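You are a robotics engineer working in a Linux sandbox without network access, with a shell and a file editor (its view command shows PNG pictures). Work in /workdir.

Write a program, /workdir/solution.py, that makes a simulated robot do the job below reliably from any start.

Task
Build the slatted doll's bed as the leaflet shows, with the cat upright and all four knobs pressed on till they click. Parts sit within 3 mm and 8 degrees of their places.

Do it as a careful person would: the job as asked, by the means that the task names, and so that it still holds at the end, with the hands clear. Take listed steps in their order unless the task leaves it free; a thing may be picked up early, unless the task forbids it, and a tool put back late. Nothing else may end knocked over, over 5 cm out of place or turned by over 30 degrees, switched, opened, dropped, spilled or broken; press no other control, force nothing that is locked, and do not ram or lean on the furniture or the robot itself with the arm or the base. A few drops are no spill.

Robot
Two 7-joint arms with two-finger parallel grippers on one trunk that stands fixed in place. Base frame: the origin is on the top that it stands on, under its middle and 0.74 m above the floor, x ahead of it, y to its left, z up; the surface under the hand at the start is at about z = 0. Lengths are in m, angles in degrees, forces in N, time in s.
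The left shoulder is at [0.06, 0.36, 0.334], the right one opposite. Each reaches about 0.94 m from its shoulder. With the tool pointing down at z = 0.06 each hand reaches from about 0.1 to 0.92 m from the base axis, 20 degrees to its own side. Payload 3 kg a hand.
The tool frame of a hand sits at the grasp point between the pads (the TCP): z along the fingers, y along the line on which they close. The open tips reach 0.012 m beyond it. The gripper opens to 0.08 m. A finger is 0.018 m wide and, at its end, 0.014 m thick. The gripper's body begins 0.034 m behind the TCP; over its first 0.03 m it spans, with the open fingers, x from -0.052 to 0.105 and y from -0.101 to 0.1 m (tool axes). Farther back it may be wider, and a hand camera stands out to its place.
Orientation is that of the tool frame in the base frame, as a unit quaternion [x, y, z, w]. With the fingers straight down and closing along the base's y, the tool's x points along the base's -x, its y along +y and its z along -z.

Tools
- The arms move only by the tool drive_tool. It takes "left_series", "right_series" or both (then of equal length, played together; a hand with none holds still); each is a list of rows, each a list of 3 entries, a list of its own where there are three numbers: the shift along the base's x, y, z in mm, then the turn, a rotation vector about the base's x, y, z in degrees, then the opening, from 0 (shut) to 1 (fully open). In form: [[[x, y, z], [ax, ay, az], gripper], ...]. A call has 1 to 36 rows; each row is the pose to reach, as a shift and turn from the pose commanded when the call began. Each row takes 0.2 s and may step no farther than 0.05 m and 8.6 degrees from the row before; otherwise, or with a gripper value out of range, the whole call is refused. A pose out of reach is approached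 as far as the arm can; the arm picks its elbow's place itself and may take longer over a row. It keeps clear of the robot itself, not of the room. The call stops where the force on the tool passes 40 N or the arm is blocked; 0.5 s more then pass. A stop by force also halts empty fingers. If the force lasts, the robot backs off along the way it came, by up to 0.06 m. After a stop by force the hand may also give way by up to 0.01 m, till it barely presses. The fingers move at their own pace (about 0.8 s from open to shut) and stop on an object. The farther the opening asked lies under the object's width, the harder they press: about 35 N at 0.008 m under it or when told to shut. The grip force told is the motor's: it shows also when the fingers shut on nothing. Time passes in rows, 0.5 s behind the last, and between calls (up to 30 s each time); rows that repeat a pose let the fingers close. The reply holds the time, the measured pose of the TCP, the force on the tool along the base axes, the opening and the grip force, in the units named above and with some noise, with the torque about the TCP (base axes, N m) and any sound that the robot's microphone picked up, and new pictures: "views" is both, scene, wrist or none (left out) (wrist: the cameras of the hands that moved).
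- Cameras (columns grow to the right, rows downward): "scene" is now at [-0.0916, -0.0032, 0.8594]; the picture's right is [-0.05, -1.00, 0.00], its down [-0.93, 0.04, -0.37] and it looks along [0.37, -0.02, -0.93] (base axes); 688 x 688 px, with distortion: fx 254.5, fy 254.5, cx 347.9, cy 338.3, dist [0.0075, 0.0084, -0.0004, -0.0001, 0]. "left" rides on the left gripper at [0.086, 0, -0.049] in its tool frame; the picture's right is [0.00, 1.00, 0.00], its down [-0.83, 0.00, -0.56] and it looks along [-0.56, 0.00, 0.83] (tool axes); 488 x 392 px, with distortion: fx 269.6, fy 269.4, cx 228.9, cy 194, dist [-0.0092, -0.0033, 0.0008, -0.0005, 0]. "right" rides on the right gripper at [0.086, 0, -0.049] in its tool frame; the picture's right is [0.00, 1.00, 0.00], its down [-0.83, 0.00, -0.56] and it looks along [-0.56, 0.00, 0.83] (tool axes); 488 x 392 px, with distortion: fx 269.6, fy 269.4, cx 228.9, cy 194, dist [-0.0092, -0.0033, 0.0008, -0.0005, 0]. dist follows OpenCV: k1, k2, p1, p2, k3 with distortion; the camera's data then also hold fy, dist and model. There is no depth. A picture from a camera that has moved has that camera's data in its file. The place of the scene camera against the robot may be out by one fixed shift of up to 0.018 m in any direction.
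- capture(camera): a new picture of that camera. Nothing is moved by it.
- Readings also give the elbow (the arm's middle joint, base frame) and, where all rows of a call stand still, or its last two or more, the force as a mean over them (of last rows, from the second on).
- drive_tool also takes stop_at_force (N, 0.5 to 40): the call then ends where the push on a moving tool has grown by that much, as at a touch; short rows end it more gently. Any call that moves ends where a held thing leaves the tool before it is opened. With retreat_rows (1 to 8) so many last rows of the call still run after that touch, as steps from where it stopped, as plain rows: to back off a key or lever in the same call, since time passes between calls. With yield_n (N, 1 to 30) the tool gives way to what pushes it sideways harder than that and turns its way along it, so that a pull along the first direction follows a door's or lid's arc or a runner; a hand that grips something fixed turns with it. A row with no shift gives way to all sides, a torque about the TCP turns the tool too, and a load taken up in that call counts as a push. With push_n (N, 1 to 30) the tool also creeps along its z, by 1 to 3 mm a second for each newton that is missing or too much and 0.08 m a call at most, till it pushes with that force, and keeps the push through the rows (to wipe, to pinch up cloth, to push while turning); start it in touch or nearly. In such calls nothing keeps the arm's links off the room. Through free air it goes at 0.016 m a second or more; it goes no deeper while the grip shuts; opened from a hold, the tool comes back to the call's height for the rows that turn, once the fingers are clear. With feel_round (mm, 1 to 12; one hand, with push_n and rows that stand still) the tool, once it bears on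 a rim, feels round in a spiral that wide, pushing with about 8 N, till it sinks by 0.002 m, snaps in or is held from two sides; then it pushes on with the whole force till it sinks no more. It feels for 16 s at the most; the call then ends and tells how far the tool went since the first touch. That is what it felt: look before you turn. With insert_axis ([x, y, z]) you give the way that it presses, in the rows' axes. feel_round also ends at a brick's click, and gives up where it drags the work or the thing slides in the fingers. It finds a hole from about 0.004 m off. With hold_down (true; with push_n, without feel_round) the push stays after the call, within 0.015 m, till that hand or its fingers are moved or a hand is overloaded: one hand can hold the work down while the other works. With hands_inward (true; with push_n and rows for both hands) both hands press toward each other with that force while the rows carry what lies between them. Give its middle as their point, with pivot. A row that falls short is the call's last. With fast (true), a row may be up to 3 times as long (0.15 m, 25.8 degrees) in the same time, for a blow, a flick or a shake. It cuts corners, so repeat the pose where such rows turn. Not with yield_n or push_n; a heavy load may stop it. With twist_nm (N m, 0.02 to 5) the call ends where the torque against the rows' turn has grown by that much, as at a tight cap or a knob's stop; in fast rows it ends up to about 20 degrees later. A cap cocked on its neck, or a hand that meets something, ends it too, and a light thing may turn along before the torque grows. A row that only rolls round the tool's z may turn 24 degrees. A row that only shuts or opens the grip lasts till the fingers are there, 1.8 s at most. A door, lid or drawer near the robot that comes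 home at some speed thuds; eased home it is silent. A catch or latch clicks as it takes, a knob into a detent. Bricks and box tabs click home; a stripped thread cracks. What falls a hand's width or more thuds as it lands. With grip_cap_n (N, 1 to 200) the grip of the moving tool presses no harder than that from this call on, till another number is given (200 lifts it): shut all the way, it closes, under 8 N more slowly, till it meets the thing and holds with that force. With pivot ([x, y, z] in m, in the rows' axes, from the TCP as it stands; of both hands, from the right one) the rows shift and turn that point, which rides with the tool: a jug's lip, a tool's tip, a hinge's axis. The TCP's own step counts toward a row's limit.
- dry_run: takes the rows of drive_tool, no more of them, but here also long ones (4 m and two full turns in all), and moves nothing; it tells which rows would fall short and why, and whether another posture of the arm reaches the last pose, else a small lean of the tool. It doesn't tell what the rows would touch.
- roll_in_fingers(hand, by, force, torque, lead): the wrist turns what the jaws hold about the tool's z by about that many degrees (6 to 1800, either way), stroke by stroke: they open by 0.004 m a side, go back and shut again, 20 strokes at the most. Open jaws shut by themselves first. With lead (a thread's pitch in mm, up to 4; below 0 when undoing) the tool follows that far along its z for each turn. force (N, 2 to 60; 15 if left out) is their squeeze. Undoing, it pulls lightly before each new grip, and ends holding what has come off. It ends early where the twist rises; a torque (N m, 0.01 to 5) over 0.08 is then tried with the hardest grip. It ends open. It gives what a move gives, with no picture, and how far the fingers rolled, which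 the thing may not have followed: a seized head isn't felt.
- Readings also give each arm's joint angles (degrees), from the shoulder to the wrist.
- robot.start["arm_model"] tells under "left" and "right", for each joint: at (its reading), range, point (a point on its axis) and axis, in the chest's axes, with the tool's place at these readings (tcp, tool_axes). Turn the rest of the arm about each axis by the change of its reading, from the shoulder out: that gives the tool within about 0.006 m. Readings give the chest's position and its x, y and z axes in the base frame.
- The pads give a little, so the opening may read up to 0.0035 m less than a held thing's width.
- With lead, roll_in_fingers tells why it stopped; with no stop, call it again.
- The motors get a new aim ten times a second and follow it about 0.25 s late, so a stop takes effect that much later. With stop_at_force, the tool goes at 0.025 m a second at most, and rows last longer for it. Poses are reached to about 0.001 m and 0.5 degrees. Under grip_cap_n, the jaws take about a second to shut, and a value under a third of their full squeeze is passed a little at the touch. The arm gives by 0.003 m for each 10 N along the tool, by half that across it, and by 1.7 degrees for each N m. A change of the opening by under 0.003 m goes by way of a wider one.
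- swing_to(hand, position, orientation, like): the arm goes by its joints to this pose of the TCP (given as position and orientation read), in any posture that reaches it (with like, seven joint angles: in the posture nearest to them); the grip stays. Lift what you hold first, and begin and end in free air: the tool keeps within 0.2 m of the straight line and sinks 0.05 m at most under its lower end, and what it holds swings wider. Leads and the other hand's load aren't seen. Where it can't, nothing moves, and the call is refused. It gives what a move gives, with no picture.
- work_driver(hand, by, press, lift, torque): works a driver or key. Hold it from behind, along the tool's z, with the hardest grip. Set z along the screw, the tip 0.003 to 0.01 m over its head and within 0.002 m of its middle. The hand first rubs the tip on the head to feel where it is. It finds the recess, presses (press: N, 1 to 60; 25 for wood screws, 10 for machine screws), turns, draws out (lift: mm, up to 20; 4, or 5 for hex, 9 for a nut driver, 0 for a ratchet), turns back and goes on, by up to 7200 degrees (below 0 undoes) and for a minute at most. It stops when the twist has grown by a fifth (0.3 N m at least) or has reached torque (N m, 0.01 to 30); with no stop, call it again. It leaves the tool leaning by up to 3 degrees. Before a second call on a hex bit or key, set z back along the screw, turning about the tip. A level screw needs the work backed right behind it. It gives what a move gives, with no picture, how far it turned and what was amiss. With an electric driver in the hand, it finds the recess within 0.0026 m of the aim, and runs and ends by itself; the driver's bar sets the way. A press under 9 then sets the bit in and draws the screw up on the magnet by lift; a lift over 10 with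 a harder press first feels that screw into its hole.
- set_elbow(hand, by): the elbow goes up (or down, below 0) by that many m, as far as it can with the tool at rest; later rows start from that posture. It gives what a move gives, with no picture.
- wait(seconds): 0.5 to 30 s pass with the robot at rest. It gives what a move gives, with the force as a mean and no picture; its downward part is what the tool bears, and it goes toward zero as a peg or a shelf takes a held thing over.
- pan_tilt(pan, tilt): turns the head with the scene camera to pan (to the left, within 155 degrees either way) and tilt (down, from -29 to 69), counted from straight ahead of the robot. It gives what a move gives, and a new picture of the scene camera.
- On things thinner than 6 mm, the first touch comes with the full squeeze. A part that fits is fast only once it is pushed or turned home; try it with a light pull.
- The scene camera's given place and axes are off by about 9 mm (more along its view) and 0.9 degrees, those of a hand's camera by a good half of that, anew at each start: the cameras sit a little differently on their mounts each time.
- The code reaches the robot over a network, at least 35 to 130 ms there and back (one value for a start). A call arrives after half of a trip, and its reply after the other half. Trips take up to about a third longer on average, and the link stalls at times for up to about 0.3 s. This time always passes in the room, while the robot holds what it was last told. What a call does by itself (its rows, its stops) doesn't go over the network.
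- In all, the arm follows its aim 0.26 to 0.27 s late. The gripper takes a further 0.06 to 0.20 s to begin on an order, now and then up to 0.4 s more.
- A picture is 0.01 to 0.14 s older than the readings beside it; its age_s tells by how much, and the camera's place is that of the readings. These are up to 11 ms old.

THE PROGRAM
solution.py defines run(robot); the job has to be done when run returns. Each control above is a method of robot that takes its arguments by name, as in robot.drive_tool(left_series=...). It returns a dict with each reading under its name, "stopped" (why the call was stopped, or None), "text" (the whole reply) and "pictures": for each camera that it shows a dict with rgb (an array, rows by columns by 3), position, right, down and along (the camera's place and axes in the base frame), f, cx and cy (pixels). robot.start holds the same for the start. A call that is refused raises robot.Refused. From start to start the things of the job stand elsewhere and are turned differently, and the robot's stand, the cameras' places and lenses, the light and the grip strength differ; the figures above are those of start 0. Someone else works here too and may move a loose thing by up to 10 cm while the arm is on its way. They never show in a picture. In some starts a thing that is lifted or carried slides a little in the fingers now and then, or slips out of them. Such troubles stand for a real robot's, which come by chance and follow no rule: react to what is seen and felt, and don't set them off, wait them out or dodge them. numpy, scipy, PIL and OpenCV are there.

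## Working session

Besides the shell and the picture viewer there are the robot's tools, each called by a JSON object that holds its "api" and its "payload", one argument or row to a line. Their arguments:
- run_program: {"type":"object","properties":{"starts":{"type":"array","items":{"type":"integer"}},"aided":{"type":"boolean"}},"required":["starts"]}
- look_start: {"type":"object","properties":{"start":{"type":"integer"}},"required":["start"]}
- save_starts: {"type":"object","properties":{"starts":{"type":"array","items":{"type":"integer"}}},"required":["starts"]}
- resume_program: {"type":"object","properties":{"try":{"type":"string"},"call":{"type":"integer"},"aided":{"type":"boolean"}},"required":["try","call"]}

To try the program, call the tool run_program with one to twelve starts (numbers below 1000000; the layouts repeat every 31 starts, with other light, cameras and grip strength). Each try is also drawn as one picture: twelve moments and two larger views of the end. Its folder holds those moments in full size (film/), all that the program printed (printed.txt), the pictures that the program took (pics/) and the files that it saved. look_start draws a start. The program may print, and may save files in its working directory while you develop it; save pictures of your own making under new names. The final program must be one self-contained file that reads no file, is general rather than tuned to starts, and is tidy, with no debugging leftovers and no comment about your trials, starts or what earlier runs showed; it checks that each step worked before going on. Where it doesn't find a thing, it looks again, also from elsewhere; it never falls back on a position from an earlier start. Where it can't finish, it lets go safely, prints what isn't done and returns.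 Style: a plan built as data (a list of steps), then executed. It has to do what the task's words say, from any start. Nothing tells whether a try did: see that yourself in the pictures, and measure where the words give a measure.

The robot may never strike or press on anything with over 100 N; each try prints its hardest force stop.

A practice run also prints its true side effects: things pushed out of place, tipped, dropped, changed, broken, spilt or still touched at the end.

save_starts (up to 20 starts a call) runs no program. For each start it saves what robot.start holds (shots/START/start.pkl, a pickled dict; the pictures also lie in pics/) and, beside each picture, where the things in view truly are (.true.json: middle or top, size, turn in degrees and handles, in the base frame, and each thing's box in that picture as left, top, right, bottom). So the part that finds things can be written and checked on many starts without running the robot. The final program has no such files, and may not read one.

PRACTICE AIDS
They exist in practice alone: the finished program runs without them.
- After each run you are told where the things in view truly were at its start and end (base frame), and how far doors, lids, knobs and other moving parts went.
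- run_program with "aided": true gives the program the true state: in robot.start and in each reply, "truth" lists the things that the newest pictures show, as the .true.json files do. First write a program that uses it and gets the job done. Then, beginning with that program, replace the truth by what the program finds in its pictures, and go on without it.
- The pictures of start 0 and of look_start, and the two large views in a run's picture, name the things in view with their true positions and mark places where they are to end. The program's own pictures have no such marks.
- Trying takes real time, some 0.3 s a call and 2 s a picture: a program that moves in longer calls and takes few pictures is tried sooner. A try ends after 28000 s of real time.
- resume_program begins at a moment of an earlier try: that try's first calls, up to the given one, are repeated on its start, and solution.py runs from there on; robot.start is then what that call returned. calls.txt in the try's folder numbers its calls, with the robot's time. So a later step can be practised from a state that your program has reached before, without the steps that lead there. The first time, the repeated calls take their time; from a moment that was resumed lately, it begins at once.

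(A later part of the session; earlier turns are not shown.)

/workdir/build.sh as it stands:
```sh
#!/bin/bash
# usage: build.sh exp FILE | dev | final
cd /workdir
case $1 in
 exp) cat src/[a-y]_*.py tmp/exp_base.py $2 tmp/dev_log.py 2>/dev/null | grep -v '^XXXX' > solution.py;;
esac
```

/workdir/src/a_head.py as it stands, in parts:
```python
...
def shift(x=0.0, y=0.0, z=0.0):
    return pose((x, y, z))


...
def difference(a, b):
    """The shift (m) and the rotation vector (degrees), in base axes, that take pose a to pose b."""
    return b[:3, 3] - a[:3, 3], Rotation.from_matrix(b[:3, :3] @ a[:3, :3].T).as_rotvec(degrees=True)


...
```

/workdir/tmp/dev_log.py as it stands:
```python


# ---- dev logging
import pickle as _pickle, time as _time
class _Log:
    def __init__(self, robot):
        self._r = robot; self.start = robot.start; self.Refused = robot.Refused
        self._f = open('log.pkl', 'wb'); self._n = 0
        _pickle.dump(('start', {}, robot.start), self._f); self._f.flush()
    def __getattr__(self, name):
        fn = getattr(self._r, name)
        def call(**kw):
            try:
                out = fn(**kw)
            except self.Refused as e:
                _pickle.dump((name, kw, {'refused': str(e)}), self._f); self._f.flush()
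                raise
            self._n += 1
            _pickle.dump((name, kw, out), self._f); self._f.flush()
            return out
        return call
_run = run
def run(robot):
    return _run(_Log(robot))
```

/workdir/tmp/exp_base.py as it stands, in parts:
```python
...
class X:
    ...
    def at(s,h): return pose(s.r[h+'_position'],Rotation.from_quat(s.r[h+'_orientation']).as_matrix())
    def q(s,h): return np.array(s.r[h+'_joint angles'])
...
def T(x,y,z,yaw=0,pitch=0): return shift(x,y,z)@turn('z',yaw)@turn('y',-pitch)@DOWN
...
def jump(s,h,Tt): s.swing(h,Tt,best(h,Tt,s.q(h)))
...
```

{"api": "run_program", "payload": {
  "starts": [0]
}}

```text
start 0: the program ran to its end; ended at 88 s after 75 calls; force stops 0; side effects: none; picture: runs/008_start0/film.png
truly, at the start (base frame, m): doll bed frame middle [0.315, 0.071, 0.025], turned -93.0 degrees; bed lath middle [0.301, -0.094, 0.006], turned -90.0 degrees; bed lath middle [0.286, -0.163, 0.006], turned -95.0 degrees; bed lath middle [0.305, -0.217, 0.006], turned -90.0 degrees; bed lath middle [0.129, -0.014, 0.006], turned 0.0 degrees; bed lath middle [0.146, -0.214, 0.006], turned 174.0 degrees; headboard slat middle [0.346, 0.407, 0.06], turned -85.0 degrees; headboard slat middle [0.35, 0.356, 0.06], turned -85.0 degrees; headboard slat middle [0.354, 0.304, 0.06], turned -85.0 degrees; headboard slat middle [0.358, 0.252, 0.06], turned -85.0 degrees; footboard panel middle [0.29, 0.327, 0.04], turned -85.0 degrees; tall bed post middle [0.407, 0.412, 0.069], turned -85.0 degrees; tall bed post middle [0.412, 0.361, 0.069], turned -85.0 degrees; head rail middle [0.425, -0.178, 0.008], turned -170.0 degrees; short bed post middle [0.474, 0.4, 0.043], turned -10.0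 degrees; short bed post middle [0.187, 0.266, 0.043], turned -83.0 degrees
truly, at the end (base frame, m): doll bed frame middle [0.315, 0.071, 0.025], turned -93.0 degrees; bed lath middle [0.301, -0.094, 0.006], turned -90.0 degrees; bed lath middle [0.286, -0.163, 0.006], turned -95.0 degrees; bed lath middle [0.305, -0.217, 0.006], turned -90.0 degrees; bed lath middle [0.129, -0.014, 0.006], turned 0.0 degrees; bed lath middle [0.146, -0.214, 0.006], turned 174.0 degrees; headboard slat middle [0.346, 0.407, 0.06], turned -85.0 degrees; headboard slat middle [0.35, 0.356, 0.06], turned -85.0 degrees; headboard slat middle [0.354, 0.304, 0.06], turned -85.0 degrees; headboard slat middle [0.358, 0.252, 0.06], turned -85.0 degrees; footboard panel middle [0.29, 0.327, 0.04], turned -85.0 degrees; tall bed post middle [0.407, 0.412, 0.069], turned -85.0 degrees; tall bed post middle [0.412, 0.361, 0.069], turned -85.0 degrees; head rail middle [0.425, -0.178, 0.008], turned -170.0 degrees; short bed post middle [0.474, 0.4, 0.043], turned -10.0 degrees; short bed post middle [0.187, 0.266, 0.043], turned -83.0 degrees
] [ 55.7   6.5  -3.9 150.    0.8  23.4  54.1]
z-1        t   53.4 cmd [ 0.  0. -8.] err [-0.3  0.6 -0.6] [-0.   -0.11  0.02] [ 55.7   6.7  -3.9 150.    0.8  23.3  54.1]
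z+8        t   54.1 cmd [0. 0. 0.] err [-0.9  0.8  0.8] [-0.01 -0.23  0.02] [ 55.7   5.   -3.9 150.2   0.5  24.8  54.4]
wait       t   55.2 cmd [0. 0. 0.] err [-0.6  0.8  1. ] [-0.   -0.11  0.02] [ 55.7   5.   -3.9 150.1   0.5  24.8  54.4]
wait       t   56.2 cmd [0. 0. 0.] err [-0.6  0.8  0.9] [-0.   -0.11  0.02] [ 55.7   5.   -3.9 150.1   0.5  24.8  54.4]
wait       t   57.3 cmd [0. 0. 0.] err [-0.6  0.8  1. ] [-0.   -0.11  0.02] [ 55.7   5.   -3.9 150.1   0.5  24.8  54.4]
wait       t   58.3 cmd [0. 0. 0.] err [-0.6  0.8  0.9] [-0.   -0.11  0.02] [ 55.7   5.   -3.9 150.1   0.5  24.8  54.4]
wait       t   59.4 cmd [0. 0. 0.] err [-0.6  0.8  0.9] [-0.   -0.11  0.02] [ 55.7   5.   -3.9 150.1   0.5  24.8  54.4]
z-8 hold   t   63.0 cmd [ 0.  0. -8.] err [-0.9  0.6  0.6] [-0.   -0.11  0.02] [ 55.6   6.4  -3.7 150.1   0.8  23.4  54.2]
z+8 hold   t   66.5 cmd [0. 0. 0.] err [-0.8  0.7  0.2] [-0.   -0.11  0.02] [ 55.6   5.1  -3.7 150.2   0.5  24.7  54.4]
z-8 slow   t   73.5 cmd [ 0.  0. -8.] err [0.3 0.3 0.4] [-0.   -0.11  0.02] [ 55.4   6.5  -3.6 150.    0.7  23.4  54.1]
z+8 slow   t   80.5 cmd [0. 0. 0.] err [-0.1  0.1 -0.3] [-0.   -0.11  0.02] [ 55.3   5.2  -3.6 150.1   0.5  24.6  54.3]
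swing      t   81.3 cmd [1. 0. 0.] err [ 0.1  0.  -0.2] [-0.   -0.11  0.02] [ 55.2   5.3  -3.7 150.    0.5  24.6  54.1]
swing      t   82.1 cmd [0. 1. 0.] err [ 0.1  0.1 -0.2] [-0.   -0.11  0.02] [ 55.3   5.3  -3.6 150.    0.5  24.7  54.4]
swing      t   82.9 cmd [-1.  0. -2.] err [-0.1  0.   0.5] [-0.   -0.11  0.02] [ 55.3   5.3  -3.5 150.3   0.5  24.4  54.4]
swing      t   83.7 cmd [ 0.  0. -5.] err [ 0.1 -0.2  0.3] [-0.   -0.11 -0.09] [ 55.2   5.9  -3.5 150.1   0.6  23.9  54.2]
swing      t   84.4 cmd [ 0.3  0.  -5. ] err [-0.3 -0.2  0.3] [-0.   -0.11  0.02] [ 55.2   5.9  -3.5 150.1   0.6  23.9  54.2]
swing      t   85.2 cmd [  0.    0.3 -10. ] err [ 0.1 -0.2  0.3] [-0.   -0.11  0.02] [ 55.2   6.8  -3.5 150.1   0.8  23.1  54.1]
zero       t   86.0 cmd [  0.    0.3 -10. ] err [ 0.  -0.3  0.4] [-0.   -0.11  0.02] [ 55.2   6.8  -3.5 150.1   0.7  23.1  54.1]
zero       t   86.8 cmd [  0.    0.3 -10. ] err [ 0.  -0.3  0.4] [-0.   -0.11  0.02] [ 55.2   6.8  -3.5 150.1   0.7  23.1  54.1]
zero       t   87.5 cmd [  0.    0.3 -10. ] err [ 0.  -0.3  0.4] [-0.   -0.11  0.02] [ 55.2   6.8  -3.5 150.1   0.7  23.1  54.1]
```

```bash
cd /workdir && head -62 runs/008_start0/printed.txt; head -20 runs/008_start0/calls.txt
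```

```text
swing left [0.42 0.45 0.36] err [0.1 0.4 0.3] [ 0.   -0.11  0.  ] [-14.2 -32.8   0.1 146.3   0.1  66.5 -14.1] [-13.9578 -32.8328  -0.0697 146.3015  -0.0412  66.5313 -14.    ] None 1.5
swing right [ 0.33 -0.02  0.12] err [-0.4  0.3 -0.6] [-0.01 -0.23 -0.09] [ 56.1   5.3  -4.3 150.2   0.5  24.5  54.4] [ 55.21     5.1758  -3.5327 150.1085   0.7614  24.7275  54.    ] None 1.9
swung      t    3.4 cmd [0. 0. 0.] err [-0.4  0.3 -0.6] [-0.01 -0.23 -0.09] [ 56.1   5.3  -4.3 150.2   0.5  24.5  54.4]
wait       t    4.9 cmd [0. 0. 0.] err [ 0.   0.2 -0.2] [-0.   -0.11  0.02] [ 55.9   5.2  -4.2 150.1   0.6  24.6  54.2]
wait       t    6.5 cmd [0. 0. 0.] err [ 0.1  0.2 -0.3] [-0.   -0.11  0.02] [ 55.9   5.2  -4.2 150.1   0.6  24.6  54.2]
wait       t    8.0 cmd [0. 0. 0.] err [ 0.1  0.2 -0.2] [-0.   -0.11  0.02] [ 55.9   5.2  -4.2 150.1   0.6  24.6  54.2]
wait       t    9.6 cmd [0. 0. 0.] err [ 0.1  0.2 -0.2] [-0.   -0.11  0.02] [ 55.9   5.2  -4.2 150.1   0.6  24.6  54.2]
zero       t   10.3 cmd [0. 0. 0.] err [ 0.   0.2 -0.2] [-0.   -0.11  0.02] [ 55.9   5.2  -4.2 150.1   0.6  24.6  54.2]
zero       t   11.1 cmd [0. 0. 0.] err [ 0.1  0.2 -0.2] [-0.   -0.11  0.02] [ 55.9   5.2  -4.2 150.1   0.6  24.6  54.2]
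zero       t   11.9 cmd [0. 0. 0.] err [ 0.1  0.2 -0.2] [-0.   -0.11  0.02] [ 55.9   5.2  -4.2 150.1   0.6  24.6  54.2]
x+.2       t   12.6 cmd [0.2 0.  0. ] err [-0.1  0.2 -0.2] [-0.   -0.11  0.02] [ 55.9   5.2  -4.2 150.1   0.6  24.6  54.2]
x+.2       t   13.4 cmd [0.4 0.  0. ] err [ 0.7  0.2 -0.4] [-0.   -0.11  0.02] [ 55.8   5.3  -4.2 150.    0.7  24.7  54.1]
x+.2       t   14.2 cmd [0.6 0.  0. ] err [1.7 0.2 0.5] [-0.   -0.11  0.02] [ 55.8   5.2  -4.3 149.9   0.6  24.8  54. ]
x+.2       t   14.9 cmd [0.8 0.  0. ] err [ 0.2 -0.9 -0.5] [-0.   -0.11  0.02] [ 55.8   5.2  -4.2 150.1   0.6  24.6  54. ]
x+.2       t   15.7 cmd [1. 0. 0.] err [ 0.1 -0.8 -0.4] [-0.   -0.11  0.02] [ 55.8   5.2  -4.2 150.1   0.6  24.6  54. ]
x+.2       t   16.5 cmd [1.2 0.  0. ] err [-0.1 -0.8 -0.4] [-0.   -0.11  0.02] [ 55.8   5.2  -4.2 150.1   0.6  24.6  54. ]
x+.2       t   17.2 cmd [1.4 0.  0. ] err [-0.4  0.3 -0.2] [-0.   -0.11  0.02] [ 55.8   5.3  -4.2 150.    0.6  24.7  54.1]
x+.2       t   18.0 cmd [1.6 0.  0. ] err [-0.6  0.2 -0.3] [-0.   -0.11  0.02] [ 55.8   5.3  -4.2 150.    0.7  24.6  54.1]
x+.2       t   18.8 cmd [1.8 0.  0. ] err [ 0.4  0.1 -0.4] [-0.   -0.11  0.02] [ 55.7   5.4  -4.2 149.9   0.7  24.7  53.9]
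x+.2       t   19.6 cmd [2. 0. 0.] err [ 1.2  0.  -0.5] [-0.   -0.11  0.02] [ 55.7   5.5  -4.3 149.8   0.7  24.7  53.8]
x-.2       t   20.3 cmd [1.8 0.  0. ] err [ 0.6 -0.4 -0.7] [-0.   -0.11  0.02] [ 55.7   5.4  -4.3 150.    0.7  24.6  53.9]
x-.2       t   21.1 cmd [1.6 0.  0. ] err [ 1.  -0.5 -0.8] [-0.   -0.11  0.02] [ 55.7   5.4  -4.3 149.9   0.7  24.6  53.8]
x-.2       t   21.9 cmd [1.4 0.  0. ] err [1.3 0.5 0.3] [-0.   -0.11  0.02] [ 55.7   5.4  -4.2 149.8   0.6  24.8  54. ]
x-.2       t   22.6 cmd [1.2 0.  0. ] err [0.2 0.5 0.3] [-0.   -0.11  0.02] [ 55.8   5.3  -4.2 149.9   0.6  24.8  54.1]
x-.2       t   23.4 cmd [1. 0. 0.] err [-0.3  0.1  0.4] [-0.   -0.11  0.02] [ 55.8   5.2  -4.2 150.    0.6  24.7  54.1]
x-.2       t   24.2 cmd [0.8 0.  0. ] err [-0.   0.1  0.3] [-0.   -0.11  0.02] [ 55.8   5.2  -4.2 150.    0.6  24.7  54.1]
x-.2       t   24.9 cmd [0.6 0.  0. ] err [0.2 0.1 0.3] [-0.   -0.11  0.02] [ 55.8   5.2  -4.2 150.    0.6  24.7  54.1]
x-.2       t   25.7 cmd [0.4 0.  0. ] err [ 0.5 -1.1  0.2] [-0.   -0.11  0.02] [ 55.7   5.1  -4.2 150.2   0.6  24.7  54. ]
x-.2       t   26.5 cmd [0.2 0.  0. ] err [-0.1 -0.1  0.2] [-0.   -0.11  0.02] [ 55.8   5.1  -4.1 150.1   0.6  24.7  54.2]
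x-.2       t   27.3 cmd [0. 0. 0.] err [ 0.1 -0.2  0.2] [-0.   -0.11  0.02] [ 55.8   5.1  -4.1 150.1   0.6  24.7  54.2]
wait       t   29.8 cmd [0. 0. 0.] err [ 0.1 -0.2  0.2] [-0.   -0.11  0.02] [ 55.8   5.1  -4.1 150.1   0.6  24.7  54.2]
wait       t   32.4 cmd [0. 0. 0.] err [ 0.1 -0.2  0.2] [-0.   -0.11  0.02] [ 55.8   5.1  -4.1 150.1   0.6  24.7  54.2]
wait       t   34.9 cmd [0. 0. 0.] err [ 0.1 -0.2  0.2] [-0.   -0.11  0.02] [ 55.8   5.1  -4.1 150.1   0.6  24.7  54.2]
y+.25      t   35.7 cmd [0.   0.25 0.  ] err [ 0.1  -0.45  0.2 ] [-0.   -0.11  0.02] [ 55.8   5.1  -4.1 150.1   0.6  24.7  54.2]
y+.25      t   36.4 cmd [0.  0.5 0. ] err [ 0.1 -0.7  0.2] [-0.   -0.11  0.02] [ 55.8   5.1  -4.1 150.1   0.6  24.7  54.2]
y+.25      t   37.2 cmd [0.   0.75 0.  ] err [0.2  0.35 0.2 ] [-0.   -0.11  0.02] [ 55.8   5.3  -4.1 150.    0.6  24.7  54.3]
y+.25      t   38.0 cmd [0. 1. 0.] err [0.2 0.  0.1] [-0.   -0.11  0.02] [ 55.8   5.2  -4.1 150.    0.6  24.7  54.3]
y+.25      t   38.8 cmd [0.   1.25 0.  ] err [ 0.2  -0.25  0.1 ] [-0.   -0.11  0.02] [ 55.8   5.2  -4.1 150.    0.6  24.7  54.3]
y+.25      t   39.5 cmd [0.  1.5 0. ] err [-1.3 -0.4  0.1] [-0.   -0.11  0.02] [ 55.9   5.2  -4.  150.1   0.6  24.7  54.4]
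y+.25      t   40.3 cmd [0.   1.75 0.  ] err [0.1  0.35 0.  ] [-0.   -0.11  0.02] [ 55.9   5.4  -4.  149.8   0.6  24.8  54.4]
y+.25      t   41.1 cmd [0. 2. 0.] err [-0.  0.  0.] [-0.   -0.11  0.02] [ 55.9   5.4  -4.  149.8   0.6  24.8  54.4]
y-.25      t   41.8 cmd [0.   1.75 0.  ] err [-0.    0.25  0.  ] [-0.   -0.11  0.02] [ 55.9   5.4  -4.  149.8   0.6  24.8  54.4]
y-.25      t   42.6 cmd [0.  1.5 0. ] err [-0.  -0.4  0.1] [-0.   -0.11  0.02] [ 55.8   5.3  -4.  150.    0.6  24.7  54.3]
y-.25      t   43.4 cmd [0.   1.25 0.  ] err [-0.    0.05  0.2 ] [-0.   -0.11  0.02] [ 55.8   5.3  -4.  150.    0.6  24.7  54.3]
y-.25      t   44.1 cmd [0. 1. 0.] err [-0.   0.2  0.1] [-0.   -0.11  0.02] [ 55.8   5.3  -4.  150.    0.6  24.7  54.3]
y-.25      t   44.9 cmd [0.   0.75 0.  ] err [-0.    0.45  0.2 ] [-0.   -0.11  0.02] [ 55.8   5.3  -4.  150.    0.6  24.7  54.3]
y-.25      t   45.7 cmd [0.  0.5 0. ] err [-0.  -0.6 -0.1] [-0.   -0.11  0.02] [ 55.8   5.2  -4.1 150.2   0.6  24.6  54.2]
y-.25      t   46.4 cmd [0.   0.25 0.  ] err [-0.1  -0.15 -1.3 ] [-0.   -0.11  0.02] [ 55.8   5.4  -4.  150.1   0.6  24.5  54.2]
y-.25      t   47.2 cmd [0. 0. 0.] err [ 0.1 -0.1  0. ] [-0.   -0.11  0.02] [ 55.8   5.2  -4.  150.2   0.6  24.6  54.2]
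z-1        t   48.0 cmd [ 0.  0. -1.] err [-0.4 -1.2 -0.4] [-0.12 -0.11  0.02] [ 55.7   5.3  -4.  150.3   0.6  24.4  54.1]
z-1        t   48.7 cmd [ 0.  0. -2.] err [ 0.1  0.3 -0.4] [-0.   -0.11  0.02] [ 55.7   5.6  -4.  150.1   0.7  24.2  54.2]
z-1        t   49.5 cmd [ 0.  0. -3.] err [-0.1  0.3  0.5] [-0.   -0.11  0.02] [ 55.7   5.6  -4.  150.1   0.7  24.2  54.2]
z-1        t   50.3 cmd [ 0.  0. -4.] err [-0.4  0.4  0. ] [-0.   -0.11  0.02] [ 55.7   5.9  -3.9 150.1   0.7  24.   54.2]
z-1        t   51.1 cmd [ 0.  0. -5.] err [-0.3  0.4 -0.1] [-0.   -0.11  0.02] [ 55.7   6.   -3.9 150.1   0.7  23.8  54.2]
z-1        t   51.8 cmd [ 0.  0. -6.] err [-0.2  0.5  0. ] [-0.   -0.11  0.02] [ 55.7   6.2  -3.9 150.1   0.8  23.7  54.2]
z-1        t   52.6 cmd [ 0.  0. -7.] err [-0.2  0.7 -0.5] [-0.   -0.11  0.02] [ 55.7   6.5  -3.9 150.    0.8  23.4  54.1]
z-1        t   53.4 cmd [ 0.  0. -8.] err [-0.3  0.6 -0.6] [-0.   -0.11  0.02] [ 55.7   6.7  -3.9 150.    0.8  23.3  54.1]
z+8        t   54.1 cmd [0. 0. 0.] err [-0.9  0.8  0.8] [-0.01 -0.23  0.02] [ 55.7   5.   -3.9 150.2   0.5  24.8  54.4]
wait       t   55.2 cmd [0. 0. 0.] err [-0.6  0.8  1. ] [-0.   -0.11  0.02] [ 55.7   5.   -3.9 150.1   0.5  24.8  54.4]
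wait       t   56.2 cmd [0. 0. 0.] err [-0.6  0.8  0.9] [-0.   -0.11  0.02] [ 55.7   5.   -3.9 150.1   0.5  24.8  54.4]
wait       t   57.3 cmd [0. 0. 0.] err [-0.6  0.8  1. ] [-0.   -0.11  0.02] [ 55.7   5.   -3.9 150.1   0.5  24.8  54.4]
wait       t   58.3 cmd [0. 0. 0.] err [-0.6  0.8  0.9] [-0.   -0.11  0.02] [ 55.7   5.   -3.9 150.1   0.5  24.8  54.4]
1 1.5 s swing_to
2 3.4 s swing_to
3 4.9 s wait
4 6.5 s wait
5 8.0 s wait
6 9.6 s wait
7 10.3 s drive_tool
8 11.1 s drive_tool
9 11.9 s drive_tool
10 12.6 s drive_tool
11 13.4 s drive_tool
12 14.2 s drive_tool
13 14.9 s drive_tool
14 15.7 s drive_tool
15 16.5 s drive_tool
16 17.2 s drive_tool
17 18.0 s drive_tool
18 18.8 s drive_tool
19 19.6 s drive_tool
20 20.3 s drive_tool
```

```bash
cd /workdir && cat > tmp/e5.py <<'EOF'
def run(robot):
    import time
    t00=time.time()
    x=X(robot); rng=np.random.default_rng(int(robot.start['left_position'][0]*1e4))
    x.jump('left',T(0.42,0.45,0.36))
    for h,P in (('right',T(0.33,-0.02,0.2,-3)),('right',T(0.42,-0.1,0.2,70))):
        x.jump(h,P); x.r=robot.wait(seconds=0.5)
        E=[]
        for i in range(14):
            c=np.r_[rng.uniform(-0.7,0.7,2),-2.0*(i%2)]
            Q=shift(*c/1000)@P; x.r=robot.swing_to(hand=h,position=list(Q[:3,3]),orientation=list(Rotation.from_matrix(Q[:3,:3]).as_quat()),like=list(x.q(h)))
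            d,w=difference(Q,x.at(h)); E.append(np.r_[d*1000,w])
        E=np.array(E); print('swing',E.mean(0).round(2),E.std(0).round(2),np.abs(E).max(0).round(2))
        x.cmd[h]=Q; E=[]
        for i in range(14):
            c=np.r_[rng.uniform(-0.7,0.7,2),-2.0*(i%2)]
            Q=shift(*c/1000)@P; d,w=difference(x.cmd[h],Q); x.cmd[h]=Q
            x.r=robot.drive_tool(right_series=[[list(d*1000*k/4),[0,0,0],1] for k in range(1,5)])
            d,w=difference(Q,x.at(h)); E.append(np.r_[d*1000,w])
        E=np.array(E); print('drive',E.mean(0).round(2),E.std(0).round(2),np.abs(E).max(0).round(2))
    t1=time.time()
    for i in range(3): robot.capture(camera='right')
    print('real',t00,t1-t00,time.time()-t1)
EOF
./build.sh exp tmp/e5.py
```

```text
(no output)
```

{"api": "run_program", "payload": {
  "starts": [0,1,2,3,4,5]
}}

```text
start 0: the program ran to its end; ended at 69 s after 64 calls; force stops 0; side effects: none; picture: runs/009_start0/film.png
truly, at the start (base frame, m): doll bed frame middle [0.315, 0.071, 0.025], turned -93.0 degrees; bed lath middle [0.301, -0.094, 0.006], turned -90.0 degrees; bed lath middle [0.286, -0.163, 0.006], turned -95.0 degrees; bed lath middle [0.305, -0.217, 0.006], turned -90.0 degrees; bed lath middle [0.129, -0.014, 0.006], turned 0.0 degrees; bed lath middle [0.146, -0.214, 0.006], turned 174.0 degrees; headboard slat middle [0.346, 0.407, 0.06], turned -85.0 degrees; headboard slat middle [0.35, 0.356, 0.06], turned -85.0 degrees; headboard slat middle [0.354, 0.304, 0.06], turned -85.0 degrees; headboard slat middle [0.358, 0.252, 0.06], turned -85.0 degrees; footboard panel middle [0.29, 0.327, 0.04], turned -85.0 degrees; tall bed post middle [0.407, 0.412, 0.069], turned -85.0 degrees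; tall bed post middle [0.412, 0.361, 0.069], turned -85.0 degrees; head rail middle [0.425, -0.178, 0.008], turned -170.0 degrees; short bed post middle [0.474, 0.4, 0.043], turned -10.0 degrees; short bed post middle [0.187, 0.266, 0.043], turned -83.0 degrees
truly, at the end (base frame, m): doll bed frame middle [0.315, 0.071, 0.025], turned -93.0 degrees; bed lath middle [0.301, -0.094, 0.006], turned -90.0 degrees; bed lath middle [0.286, -0.163, 0.006], turned -95.0 degrees; bed lath middle [0.305, -0.217, 0.006], turned -90.0 degrees; bed lath middle [0.129, -0.014, 0.006], turned 0.0 degrees; bed lath middle [0.146, -0.214, 0.006], turned 174.0 degrees; headboard slat middle [0.346, 0.407, 0.06], turned -85.0 degrees; headboard slat middle [0.35, 0.356, 0.06], turned -85.0 degrees; headboard slat middle [0.354, 0.304, 0.06], turned -85.0 degrees; headboard slat middle [0.358, 0.252, 0.06], turned -85.0 degrees; footboard panel middle [0.29, 0.327, 0.04], turned -85.0 degrees; tall bed post middle [0.407, 0.412, 0.069], turned -85.0 degrees; tall bed post middle [0.412, 0.361, 0.069], turned -85.0 degrees; head rail middle [0.425, -0.178, 0.008], turned -170.0 degrees; short bed post middle [0.474, 0.4, 0.043], turned -10.0 degrees; short bed post middle [0.187, 0.266, 0.043], turned -83.0 degrees
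swing left [0.42 0.45 0.36] err [-0.2  0.   0.5] [-0.11 -0.11 -0.  ] [-14.3 -33.    0.2 146.4   0.3  66.5 -14.3] [-13.9578 -32.8328  -0.0697 146.3015  -0.0412  66.5313 -14.    ] None 1.3
swing right [ 0.33 -0.02  0.2 ] err [-0.3 -0.4 -0.1] [-0.11  0.    0.02] [ 48.1  -6.9   3.4 148.7   0.5  38.3  54.2] [ 47.7852  -6.9438   3.8304 148.7079   0.7479  38.2229  54.    ] None 1.9000000000000001
swing [-0.01  0.04 -0.04 -0.11  0.    0.02] [0.3  0.4  0.23 0.   0.   0.  ] [0.5  0.75 0.4  0.11 0.   0.02]
drive [-0.11  0.22  0.04 -0.11  0.    0.02] [0.66 0.28 0.28 0.   0.   0.  ] [1.43 0.95 0.6  0.11 0.   0.02]
swing right [ 0.42 -0.1   0.2 ] err [-0.4  0.3 -0.2] [0.19 0.13 0.05] [ 43.6  -5.4  -7.8 147.   -0.8  38.4 -33.6] [ 37.2988  -5.366   -1.4794 146.8953  -0.2224  38.4692 -34.    ] None 2.799999999999997
swing [-0.01 -0.09 -0.04  0.17  0.05  0.04] [0.2  0.27 0.22 0.08 0.01 0.04] [0.42 0.53 0.5  0.25 0.07 0.11]
drive [0.3  0.14 0.03 0.14 0.06 0.05] [0.57 0.51 0.61 0.07 0.01 0.  ] [1.   0.9  1.2  0.25 0.07 0.05]
real 1797951220.795826 56.869325160980225 2.550401210784912

start 1: the program ran to its end; ended at 73 s after 64 calls; force stops 0; side effects: none; picture: runs/009_start1/film.png
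truly, at the start (base frame, m): doll bed frame middle [0.34, -0.029, 0.025], turned -90.0 degrees; bed lath middle [0.175, -0.034, 0.006], turned 180.0 degrees; bed lath middle [0.592, -0.279, 0.006], turned -120.0 degrees; bed lath middle [0.288, -0.337, 0.006], turned -94.0 degrees; bed lath middle [0.13, -0.249, 0.006], turned 93.0 degrees; bed lath middle [0.299, -0.396, 0.006], turned -100.0 degrees; headboard slat middle [0.292, 0.307, 0.06], turned -97.0 degrees; headboard slat middle [0.286, 0.255, 0.06], turned -97.0 degrees; headboard slat middle [0.279, 0.204, 0.06], turned -97.0 degrees; headboard slat middle [0.273, 0.152, 0.06], turned -97.0 degrees; footboard panel middle [0.221, 0.24, 0.04], turned -97.0 degrees; tall bed post middle [0.354, 0.299, 0.069], turned -97.0 degrees; tall bed post middle [0.347, 0.247, 0.069], turned -97.0 degrees; short bed post middle [0.447, 0.149, 0.043], turned -20.0 degrees; short bed post middle [0.251, 0.407, 0.043], turned -81.0 degrees; foot rail middle [0.446, -0.316, 0.008], turned -152.0 degrees
truly, at the end (base frame, m): doll bed frame middle [0.34, -0.029, 0.025], turned -90.0 degrees; bed lath middle [0.175, -0.034, 0.006], turned 180.0 degrees; bed lath middle [0.592, -0.279, 0.006], turned -120.0 degrees; bed lath middle [0.288, -0.337, 0.006], turned -94.0 degrees; bed lath middle [0.13, -0.249, 0.006], turned 93.0 degrees; bed lath middle [0.299, -0.396, 0.006], turned -100.0 degrees; headboard slat middle [0.292, 0.307, 0.06], turned -97.0 degrees; headboard slat middle [0.286, 0.255, 0.06], turned -97.0 degrees; headboard slat middle [0.279, 0.204, 0.06], turned -97.0 degrees; headboard slat middle [0.273, 0.152, 0.06], turned -97.0 degrees; footboard panel middle [0.221, 0.24, 0.04], turned -97.0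 degrees; tall bed post middle [0.354, 0.299, 0.069], turned -97.0 degrees; tall bed post middle [0.347, 0.247, 0.069], turned -97.0 degrees; head rail middle [0.144, -0.47, 0.008], turned -77.0 degrees; short bed post middle [0.447, 0.149, 0.043], turned -20.0 degrees; short bed post middle [0.251, 0.407, 0.043], turned -81.0 degrees
swing left [0.42 0.45 0.36] err [ 0.   0.4 -0.3] [ 0.23  0.   -0.23] [-14.4 -32.9   0.3 146.4   0.   66.4 -14.3] [-13.9578 -32.8328  -0.0697 146.3015  -0.0412  66.5313 -14.    ] None 2.2
swing right [ 0.33 -0.02  0.2 ] err [-0.7  0.   0.1] [0.12 0.11 0.25] [ 46.8  -7.    4.9 148.8   1.2  38.2  53.5] [ 47.7852  -6.9438   3.8304 148.7079   0.7479  38.2229  54.    ] None 2.3
swing [-0.03  0.17  0.05  0.12  0.11  0.18] [0.34 0.33 0.24 0.   0.   0.06] [0.73 0.55 0.4  0.12 0.11 0.25]
drive [-0.2  -0.04 -0.05  0.12  0.11  0.24] [0.35 0.22 0.36 0.   0.   0.03] [0.79 0.38 0.6  0.12 0.11 0.25]
swing right [ 0.42 -0.1   0.2 ] err [ 0.1  0.  -0.4] [ 0.28  0.2  -0.11] [ 42.3  -5.3  -6.6 146.9  -0.4  38.5 -33.9] [ 37.2988  -5.366   -1.4794 146.8953  -0.2224  38.4692 -34.    ] None 2.8999999999999986
swing [-0.01 -0.08 -0.11  0.28  0.2  -0.11] [0.23 0.3  0.26 0.   0.   0.  ] [0.38 0.5  0.5  0.28 0.2  0.11]
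drive [ 0.16 -0.22 -0.02  0.28  0.2  -0.11] [0.43 0.27 0.21 0.   0.   0.  ] [0.67 0.67 0.3  0.28 0.2  0.11]
real 1797951240.9177043 57.63416028022766 2.5543296337127686

start 2: the program ran to its end; ended at 70 s after 64 calls; force stops 0; side effects: none; picture: runs/009_start2/film.png
truly, at the start (base frame, m): doll bed frame middle [0.315, -0.03, 0.025], turned -90.0 degrees; bed lath middle [0.33, -0.207, 0.006], turned -97.0 degrees; bed lath middle [0.24, -0.26, 0.006], turned -89.0 degrees; bed lath middle [0.266, -0.325, 0.006], turned -87.0 degrees; bed lath middle [0.329, -0.376, 0.006], turned -87.0 degrees; bed lath middle [0.302, -0.435, 0.006], turned -106.0 degrees; headboard slat middle [0.317, 0.309, 0.06], turned -95.0 degrees; headboard slat middle [0.313, 0.257, 0.06], turned -95.0 degrees; headboard slat middle [0.309, 0.205, 0.06], turned -95.0 degrees; headboard slat middle [0.305, 0.153, 0.06], turned -95.0 degrees; footboard panel middle [0.25, 0.239, 0.04], turned -95.0 degrees; tall bed post middle [0.379, 0.304, 0.069], turned -95.0 degrees; tall bed post middle [0.375, 0.252, 0.069], turned -95.0 degrees; head rail middle [0.46, -0.317, 0.008], turned 3.0 degrees; short bed post middle [0.209, 0.334, 0.011], turned 111.0 degrees; short bed post middle [0.079, 0.15, 0.043], turned 105.0 degrees
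truly, at the end (base frame, m): doll bed frame middle [0.315, -0.03, 0.025], turned -90.0 degrees; bed lath middle [0.33, -0.207, 0.006], turned -97.0 degrees; bed lath middle [0.24, -0.26, 0.006], turned -89.0 degrees; bed lath middle [0.266, -0.325, 0.006], turned -87.0 degrees; bed lath middle [0.329, -0.376, 0.006], turned -87.0 degrees; bed lath middle [0.302, -0.435, 0.006], turned -106.0 degrees; headboard slat middle [0.317, 0.309, 0.06], turned -95.0 degrees; headboard slat middle [0.313, 0.257, 0.06], turned -95.0 degrees; headboard slat middle [0.309, 0.205, 0.06], turned -95.0 degrees; headboard slat middle [0.305, 0.153, 0.06], turned -95.0 degrees; footboard panel middle [0.25, 0.239, 0.04], turned -95.0 degrees; tall bed post middle [0.379, 0.304, 0.069], turned -95.0 degrees; tall bed post middle [0.375, 0.252, 0.069], turned -95.0 degrees; head rail middle [0.46, -0.317, 0.008], turned 3.0 degrees; short bed post middle [0.209, 0.334, 0.011], turned 111.0 degrees; short bed post middle [0.079, 0.15, 0.043], turned 105.0 degrees
swing left [0.42 0.45 0.36] err [ 0.6 -0.8 -0.1] [ 0.23  0.11 -0.11] [-14.2 -32.7   0.4 146.2   0.   66.5 -14. ] [-13.9578 -32.8328  -0.0697 146.3015  -0.0412  66.5313 -14.    ] None 2.5
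swing right [ 0.33 -0.02  0.2 ] err [-0.4 -0.1 -0.4] [0.   0.11 0.02] [ 48.   -6.9   3.6 148.6   0.8  38.3  53.9] [ 47.7852  -6.9438   3.8304 148.7079   0.7479  38.2229  54.    ] None 2.3
swing [ 0.03 -0.17 -0.09  0.    0.11  0.02] [0.32 0.22 0.26 0.   0.   0.  ] [0.61 0.42 0.5  0.   0.11 0.02]
drive [0.14 0.   0.08 0.   0.11 0.02] [0.39 0.36 0.46 0.   0.   0.  ] [0.82 0.54 0.8  0.   0.11 0.02]
swing right [ 0.42 -0.1   0.2 ] err [-0.1 -0.3  0.1] [0.19 0.13 0.05] [ 43.5  -5.5  -7.9 146.9  -0.7  38.5 -33.8] [ 37.2988  -5.366   -1.4794 146.8953  -0.2224  38.4692 -34.    ] None 2.8000000000000043
swing [-0.03 -0.08  0.01  0.19  0.13  0.02] [0.38 0.29 0.39 0.   0.   0.07] [0.69 0.68 0.6  0.19 0.13 0.11]
drive [ 0.21 -0.06  0.09  0.19  0.13  0.04] [0.31 0.32 0.25 0.   0.   0.04] [0.65 0.67 0.5  0.19 0.13 0.11]
real 1797951220.9472005 59.361929178237915 3.2308480739593506

start 3: the program ran to its end; ended at 75 s after 64 calls; force stops 0; side effects: none; picture: runs/009_start3/film.png
truly, at the start (base frame, m): doll bed frame middle [0.315, 0.17, 0.025], turned -90.0 degrees; bed lath middle [0.265, 0.005, 0.006], turned -92.0 degrees; bed lath middle [0.265, -0.065, 0.006], turned -100.0 degrees; bed lath middle [0.165, 0.119, 0.006], turned 171.0 degrees; bed lath middle [0.212, -0.154, 0.006], turned -87.0 degrees; bed lath middle [0.255, -0.238, 0.006], turned -87.0 degrees; headboard slat middle [0.333, 0.52, 0.06], turned -88.0 degrees; headboard slat middle [0.335, 0.468, 0.06], turned -88.0 degrees; headboard slat middle [0.337, 0.417, 0.06], turned -88.0 degrees; headboard slat middle [0.34, 0.365, 0.06], turned -88.0 degrees; footboard panel middle [0.274, 0.443, 0.04], turned -88.0 degrees; tall bed post middle [0.395, 0.523, 0.069],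 turned -88.0 degrees; tall bed post middle [0.397, 0.471, 0.069], turned -88.0 degrees; head rail middle [0.413, -0.143, 0.008], turned -3.0 degrees; short bed post middle [0.46, 0.494, 0.043], turned -19.0 degrees; foot rail middle [0.487, -0.062, 0.008], turned 1.0 degrees
truly, at the end (base frame, m): doll bed frame middle [0.315, 0.17, 0.025], turned -90.0 degrees; bed lath middle [0.265, 0.005, 0.006], turned -92.0 degrees; bed lath middle [0.265, -0.065, 0.006], turned -100.0 degrees; bed lath middle [0.165, 0.119, 0.006], turned 171.0 degrees; bed lath middle [0.212, -0.154, 0.006], turned -87.0 degrees; bed lath middle [0.255, -0.238, 0.006], turned -87.0 degrees; headboard slat middle [0.333, 0.52, 0.06], turned -88.0 degrees; headboard slat middle [0.335, 0.468, 0.06], turned -88.0 degrees; headboard slat middle [0.337, 0.417, 0.06], turned -88.0 degrees; headboard slat middle [0.34, 0.365, 0.06], turned -88.0 degrees; footboard panel middle [0.274, 0.443, 0.04], turned -88.0 degrees; tall bed post middle [0.395, 0.523, 0.069], turned -88.0 degrees; tall bed post middle [0.397, 0.471, 0.069], turned -88.0 degrees; head rail middle [0.413, -0.143, 0.008], turned -3.0 degrees; short bed post middle [0.149, 0.468, 0.043], turned -141.0 degrees; short bed post middle [0.46, 0.494, 0.043], turned -19.0 degrees
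swing left [0.42 0.45 0.36] err [-0.2 -0.4 -0.1] [ 0.   -0.23  0.  ] [-14.4 -33.    0.4 146.5   0.3  66.4 -14.3] [-13.9578 -32.8328  -0.0697 146.3015  -0.0412  66.5313 -14.    ] None 1.1
swing right [ 0.33 -0.02  0.2 ] err [0.2 0.3 0.1] [0.12 0.11 0.25] [ 48.4  -6.9   3.2 148.7   0.8  38.2  53.6] [ 47.7852  -6.9438   3.8304 148.7079   0.7479  38.2229  54.    ] None 2.1
swing [ 0.1  -0.02 -0.1   0.12  0.11 -0.21] [0.24 0.35 0.19 0.   0.   0.  ] [0.56 0.71 0.5  0.12 0.11 0.21]
drive [ 0.05 -0.2  -0.14  0.12  0.11 -0.21] [0.25 0.27 0.33 0.   0.   0.  ] [0.51 0.52 0.8  0.12 0.11 0.21]
swing right [ 0.42 -0.1   0.2 ] err [ 0.1  0.  -0.6] [ 0.16 -0.03 -0.2 ] [ 36.6  -5.4  -0.9 147.1   0.1  38.1 -34.1] [ 37.2988  -5.366   -1.4794 146.8953  -0.2224  38.4692 -34.    ] None 2.8999999999999986
swing [ 0.09 -0.15 -0.08  0.16 -0.03 -0.26] [0.29 0.27 0.25 0.   0.   0.08] [0.69 0.49 0.5  0.16 0.03 0.36]
drive [-0.19 -0.18 -0.04  0.16 -0.03 -0.26] [0.34 0.33 0.31 0.   0.   0.08] [0.91 0.66 0.5  0.16 0.03 0.36]
real 1797951241.9602797 58.85145449638367 3.385960817337036

start 4: the program ran to its end; ended at 76 s after 64 calls; force stops 0; side effects: none; picture: runs/009_start4/film.png
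truly, at the start (base frame, m): doll bed frame middle [0.329, -0.045, 0.025], turned -92.0 degrees; bed lath middle [0.307, -0.255, 0.006], turned -88.0 degrees; bed lath middle [0.299, -0.337, 0.006], turned 93.0 degrees; bed lath middle [0.083, -0.19, 0.006], turned -32.0 degrees; bed lath middle [0.31, -0.478, 0.006], turned 89.0 degrees; bed lath middle [0.315, -0.403, 0.006], turned -84.0 degrees; headboard slat middle [0.257, 0.356, 0.06], turned -98.0 degrees; headboard slat middle [0.251, 0.304, 0.06], turned -98.0 degrees; headboard slat middle [0.244, 0.253, 0.06], turned -98.0 degrees; headboard slat middle [0.237, 0.201, 0.06], turned -98.0 degrees; footboard panel middle [0.186, 0.289, 0.04], turned -98.0 degrees; tall bed post middle [0.319, 0.348, 0.069], turned -98.0 degrees; tall bed post middle [0.312, 0.296, 0.069], turned -98.0 degrees; head rail middle [0.434, -0.324, 0.008], turned -10.0 degrees; short bed post middle [0.483, 0.314, 0.043], turned 42.0 degrees; short bed post middle [0.207, 0.14, 0.043], turned -154.0 degrees
truly, at the end (base frame, m): doll bed frame middle [0.329, -0.045, 0.025], turned -92.0 degrees; bed lath middle [0.307, -0.255, 0.006], turned -88.0 degrees; bed lath middle [0.299, -0.337, 0.006], turned 93.0 degrees; bed lath middle [0.083, -0.19, 0.006], turned -32.0 degrees; bed lath middle [0.31, -0.478, 0.006], turned 89.0 degrees; bed lath middle [0.315, -0.403, 0.006], turned -84.0 degrees; headboard slat middle [0.257, 0.356, 0.06], turned -98.0 degrees; headboard slat middle [0.251, 0.304, 0.06], turned -98.0 degrees; headboard slat middle [0.244, 0.253, 0.06], turned -98.0 degrees; headboard slat middle [0.237, 0.201, 0.06], turned -98.0 degrees; footboard panel middle [0.186, 0.289, 0.04], turned -98.0 degrees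; tall bed post middle [0.319, 0.348, 0.069], turned -98.0 degrees; tall bed post middle [0.312, 0.296, 0.069], turned -98.0 degrees; head rail middle [0.434, -0.324, 0.008], turned -10.0 degrees; short bed post middle [0.483, 0.314, 0.043], turned 42.0 degrees; short bed post middle [0.207, 0.14, 0.043], turned -154.0 degrees
swing left [0.42 0.45 0.36] err [-0.3  0.3  0. ] [0.11 0.   0.  ] [-14.2 -32.8   0.2 146.3   0.   66.5 -14.2] [-13.9578 -32.8328  -0.0697 146.3015  -0.0412  66.5313 -14.    ] None 2.1
swing right [ 0.33 -0.02  0.2 ] err [-0.4 -0.2 -0.3] [ 0.    0.11 -0.09] [ 49.   -7.    2.6 148.8   0.6  38.2  54.2] [ 47.7852  -6.9438   3.8304 148.7079   0.7479  38.2229  54.    ] None 2.1
swing [ 0.09 -0.19 -0.04  0.12  0.11  0.02] [0.29 0.26 0.16 0.   0.   0.  ] [0.71 0.53 0.3  0.12 0.11 0.02]
drive [-0.    0.04 -0.02  0.12  0.11  0.02] [0.33 0.36 0.35 0.   0.   0.  ] [0.63 0.78 0.6  0.12 0.11 0.02]
swing right [ 0.42 -0.1   0.2 ] err [ 0.1 -0.4 -0.4] [-0.04  0.25  0.05] [ 36.8  -5.3  -1.1 146.8   0.   38.6 -34.2] [ 37.2988  -5.366   -1.4794 146.8953  -0.2224  38.4692 -34.    ] None 3.0
swing [-0.1   0.07  0.02 -0.07  0.09 -0.11] [0.37 0.3  0.27 0.   0.   0.  ] [0.77 0.54 0.5  0.07 0.09 0.11]
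drive [ 0.19  0.11  0.09 -0.07  0.09 -0.11] [0.4  0.42 0.38 0.   0.   0.  ] [0.93 0.78 0.7  0.07 0.09 0.11]
real 1797951220.7965848 59.049376010894775 3.6665215492248535

start 5: the program ran to its end; ended at 70 s after 64 calls; force stops 0; side effects: none; picture: runs/009_start5/film.png
truly, at the start (base frame, m): doll bed frame middle [0.246, -0.045, 0.025], turned -90.0 degrees; bed lath middle [0.277, -0.216, 0.006], turned -87.0 degrees; bed lath middle [0.229, -0.365, 0.006], turned -100.0 degrees; bed lath middle [0.295, -0.307, 0.006], turned -98.0 degrees; bed lath middle [0.354, -0.46, 0.006], turned -86.0 degrees; bed lath middle [0.305, -0.419, 0.006], turned -90.0 degrees; headboard slat middle [0.393, 0.359, 0.06], turned -86.0 degrees; headboard slat middle [0.397, 0.307, 0.06], turned -86.0 degrees; headboard slat middle [0.401, 0.255, 0.06], turned -86.0 degrees; headboard slat middle [0.405, 0.204, 0.06], turned -86.0 degrees; footboard panel middle [0.337, 0.28, 0.04], turned -86.0 degrees; tall bed post middle [0.455, 0.364, 0.069], turned -86.0 degrees; tall bed post middle [0.459, 0.312, 0.069], turned -86.0 degrees; head rail middle [0.43, -0.323, 0.008], turned -5.0 degrees; short bed post middle [0.401, -0.123, 0.043], turned 3.0 degrees; short bed post middle [0.24, 0.292, 0.011], turned -90.0 degrees
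truly, at the end (base frame, m): doll bed frame middle [0.246, -0.045, 0.025], turned -90.0 degrees; bed lath middle [0.277, -0.216, 0.006], turned -87.0 degrees; bed lath middle [0.229, -0.365, 0.006], turned -100.0 degrees; bed lath middle [0.295, -0.307, 0.006], turned -98.0 degrees; bed lath middle [0.354, -0.46, 0.006], turned -86.0 degrees; bed lath middle [0.305, -0.419, 0.006], turned -90.0 degrees; headboard slat middle [0.393, 0.359, 0.06], turned -86.0 degrees; headboard slat middle [0.397, 0.307, 0.06], turned -86.0 degrees; headboard slat middle [0.401, 0.255, 0.06], turned -86.0 degrees; headboard slat middle [0.405, 0.204, 0.06], turned -86.0 degrees; footboard panel middle [0.337, 0.28, 0.04], turned -86.0 degrees; tall bed post middle [0.455, 0.364, 0.069], turned -86.0 degrees; tall bed post middle [0.459, 0.312, 0.069], turned -86.0 degrees; head rail middle [0.43, -0.323, 0.008], turned -5.0 degrees; short bed post middle [0.401, -0.123, 0.043], turned 3.0 degrees; short bed post middle [0.24, 0.292, 0.011], turned -90.0 degrees
swing left [0.42 0.45 0.36] err [-0.3 -0.3  0.1] [ 0.11 -0.23 -0.11] [-14.3 -33.    0.3 146.5   0.1  66.3 -14.2] [-13.9578 -32.8328  -0.0697 146.3015  -0.0412  66.5313 -14.    ] None 2.0
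swing right [ 0.33 -0.02  0.2 ] err [-0.5  0.3 -0.2] [-0.12 -0.11  0.02] [ 48.1  -6.9   3.7 148.7   0.4  38.2  54.4] [ 47.7852  -6.9438   3.8304 148.7079   0.7479  38.2229  54.    ] None 2.0999999999999996
swing [ 0.11  0.07  0.1  -0.04 -0.11  0.14] [0.28 0.35 0.3  0.05 0.   0.  ] [0.7  0.72 0.6  0.12 0.11 0.14]
drive [-0.06  0.04 -0.1  -0.04 -0.11  0.14] [0.27 0.39 0.31 0.05 0.   0.  ] [0.52 0.74 0.7  0.12 0.11 0.14]
swing right [ 0.42 -0.1   0.2 ] err [-0.4  0.4 -0.4] [-0.09 -0.07  0.05] [ 43.6  -5.4  -7.7 147.   -1.3  38.3 -33.1] [ 37.2988  -5.366   -1.4794 146.8953  -0.2224  38.4692 -34.    ] None 2.799999999999997
swing [ 0.05  0.07 -0.04 -0.09 -0.07 -0.11] [0.26 0.34 0.15 0.   0.   0.  ] [0.44 0.62 0.3  0.09 0.07 0.11]
drive [-0.21  0.02  0.05 -0.09 -0.07 -0.11] [0.32 0.17 0.43 0.   0.   0.  ] [0.7  0.34 0.9  0.09 0.07 0.11]
real 1797951220.7989872 56.62786245346069 3.0554444789886475
```

```bash
cd /workdir; for d in runs/0{09,10,11,12,13,14}_*; do echo $d; grep -v '^swing [lr]' $d/printed.txt; done
```

```text
runs/009_start0
swing [-0.01  0.04 -0.04 -0.11  0.    0.02] [0.3  0.4  0.23 0.   0.   0.  ] [0.5  0.75 0.4  0.11 0.   0.02]
drive [-0.11  0.22  0.04 -0.11  0.    0.02] [0.66 0.28 0.28 0.   0.   0.  ] [1.43 0.95 0.6  0.11 0.   0.02]
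swing [-0.01 -0.09 -0.04  0.17  0.05  0.04] [0.2  0.27 0.22 0.08 0.01 0.04] [0.42 0.53 0.5  0.25 0.07 0.11]
drive [0.3  0.14 0.03 0.14 0.06 0.05] [0.57 0.51 0.61 0.07 0.01 0.  ] [1.   0.9  1.2  0.25 0.07 0.05]
real 1797951220.795826 56.869325160980225 2.550401210784912
runs/009_start1
swing [-0.03  0.17  0.05  0.12  0.11  0.18] [0.34 0.33 0.24 0.   0.   0.06] [0.73 0.55 0.4  0.12 0.11 0.25]
drive [-0.2  -0.04 -0.05  0.12  0.11  0.24] [0.35 0.22 0.36 0.   0.   0.03] [0.79 0.38 0.6  0.12 0.11 0.25]
swing [-0.01 -0.08 -0.11  0.28  0.2  -0.11] [0.23 0.3  0.26 0.   0.   0.  ] [0.38 0.5  0.5  0.28 0.2  0.11]
drive [ 0.16 -0.22 -0.02  0.28  0.2  -0.11] [0.43 0.27 0.21 0.   0.   0.  ] [0.67 0.67 0.3  0.28 0.2  0.11]
real 1797951240.9177043 57.63416028022766 2.5543296337127686
runs/009_start2
swing [ 0.03 -0.17 -0.09  0.    0.11  0.02] [0.32 0.22 0.26 0.   0.   0.  ] [0.61 0.42 0.5  0.   0.11 0.02]
drive [0.14 0.   0.08 0.   0.11 0.02] [0.39 0.36 0.46 0.   0.   0.  ] [0.82 0.54 0.8  0.   0.11 0.02]
swing [-0.03 -0.08  0.01  0.19  0.13  0.02] [0.38 0.29 0.39 0.   0.   0.07] [0.69 0.68 0.6  0.19 0.13 0.11]
drive [ 0.21 -0.06  0.09  0.19  0.13  0.04] [0.31 0.32 0.25 0.   0.   0.04] [0.65 0.67 0.5  0.19 0.13 0.11]
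real 1797951220.9472005 59.361929178237915 3.2308480739593506
runs/009_start3
swing [ 0.1  -0.02 -0.1   0.12  0.11 -0.21] [0.24 0.35 0.19 0.   0.   0.  ] [0.56 0.71 0.5  0.12 0.11 0.21]
drive [ 0.05 -0.2  -0.14  0.12  0.11 -0.21] [0.25 0.27 0.33 0.   0.   0.  ] [0.51 0.52 0.8  0.12 0.11 0.21]
swing [ 0.09 -0.15 -0.08  0.16 -0.03 -0.26] [0.29 0.27 0.25 0.   0.   0.08] [0.69 0.49 0.5  0.16 0.03 0.36]
drive [-0.19 -0.18 -0.04  0.16 -0.03 -0.26] [0.34 0.33 0.31 0.   0.   0.08] [0.91 0.66 0.5  0.16 0.03 0.36]
real 1797951241.9602797 58.85145449638367 3.385960817337036
runs/009_start4
swing [ 0.09 -0.19 -0.04  0.12  0.11  0.02] [0.29 0.26 0.16 0.   0.   0.  ] [0.71 0.53 0.3  0.12 0.11 0.02]
drive [-0.    0.04 -0.02  0.12  0.11  0.02] [0.33 0.36 0.35 0.   0.   0.  ] [0.63 0.78 0.6  0.12 0.11 0.02]
swing [-0.1   0.07  0.02 -0.07  0.09 -0.11] [0.37 0.3  0.27 0.   0.   0.  ] [0.77 0.54 0.5  0.07 0.09 0.11]
drive [ 0.19  0.11  0.09 -0.07  0.09 -0.11] [0.4  0.42 0.38 0.   0.   0.  ] [0.93 0.78 0.7  0.07 0.09 0.11]
real 1797951220.7965848 59.049376010894775 3.6665215492248535
runs/009_start5
swing [ 0.11  0.07  0.1  -0.04 -0.11  0.14] [0.28 0.35 0.3  0.05 0.   0.  ] [0.7  0.72 0.6  0.12 0.11 0.14]
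drive [-0.06  0.04 -0.1  -0.04 -0.11  0.14] [0.27 0.39 0.31 0.05 0.   0.  ] [0.52 0.74 0.7  0.12 0.11 0.14]
swing [ 0.05  0.07 -0.04 -0.09 -0.07 -0.11] [0.26 0.34 0.15 0.   0.   0.  ] [0.44 0.62 0.3  0.09 0.07 0.11]
drive [-0.21  0.02  0.05 -0.09 -0.07 -0.11] [0.32 0.17 0.43 0.   0.   0.  ] [0.7  0.34 0.9  0.09 0.07 0.11]
real 1797951220.7989872 56.62786245346069 3.0554444789886475
runs/010_*
runs/011_*
runs/012_*
runs/013_*
runs/014_*grep: runs/010_*/printed.txt: No such file or directory
grep: runs/011_*/printed.txt: No such file or directory
grep: runs/012_*/printed.txt: No such file or directory
grep: runs/013_*/printed.txt: No such file or directory
grep: runs/014_*/printed.txt: No such file or directory
```

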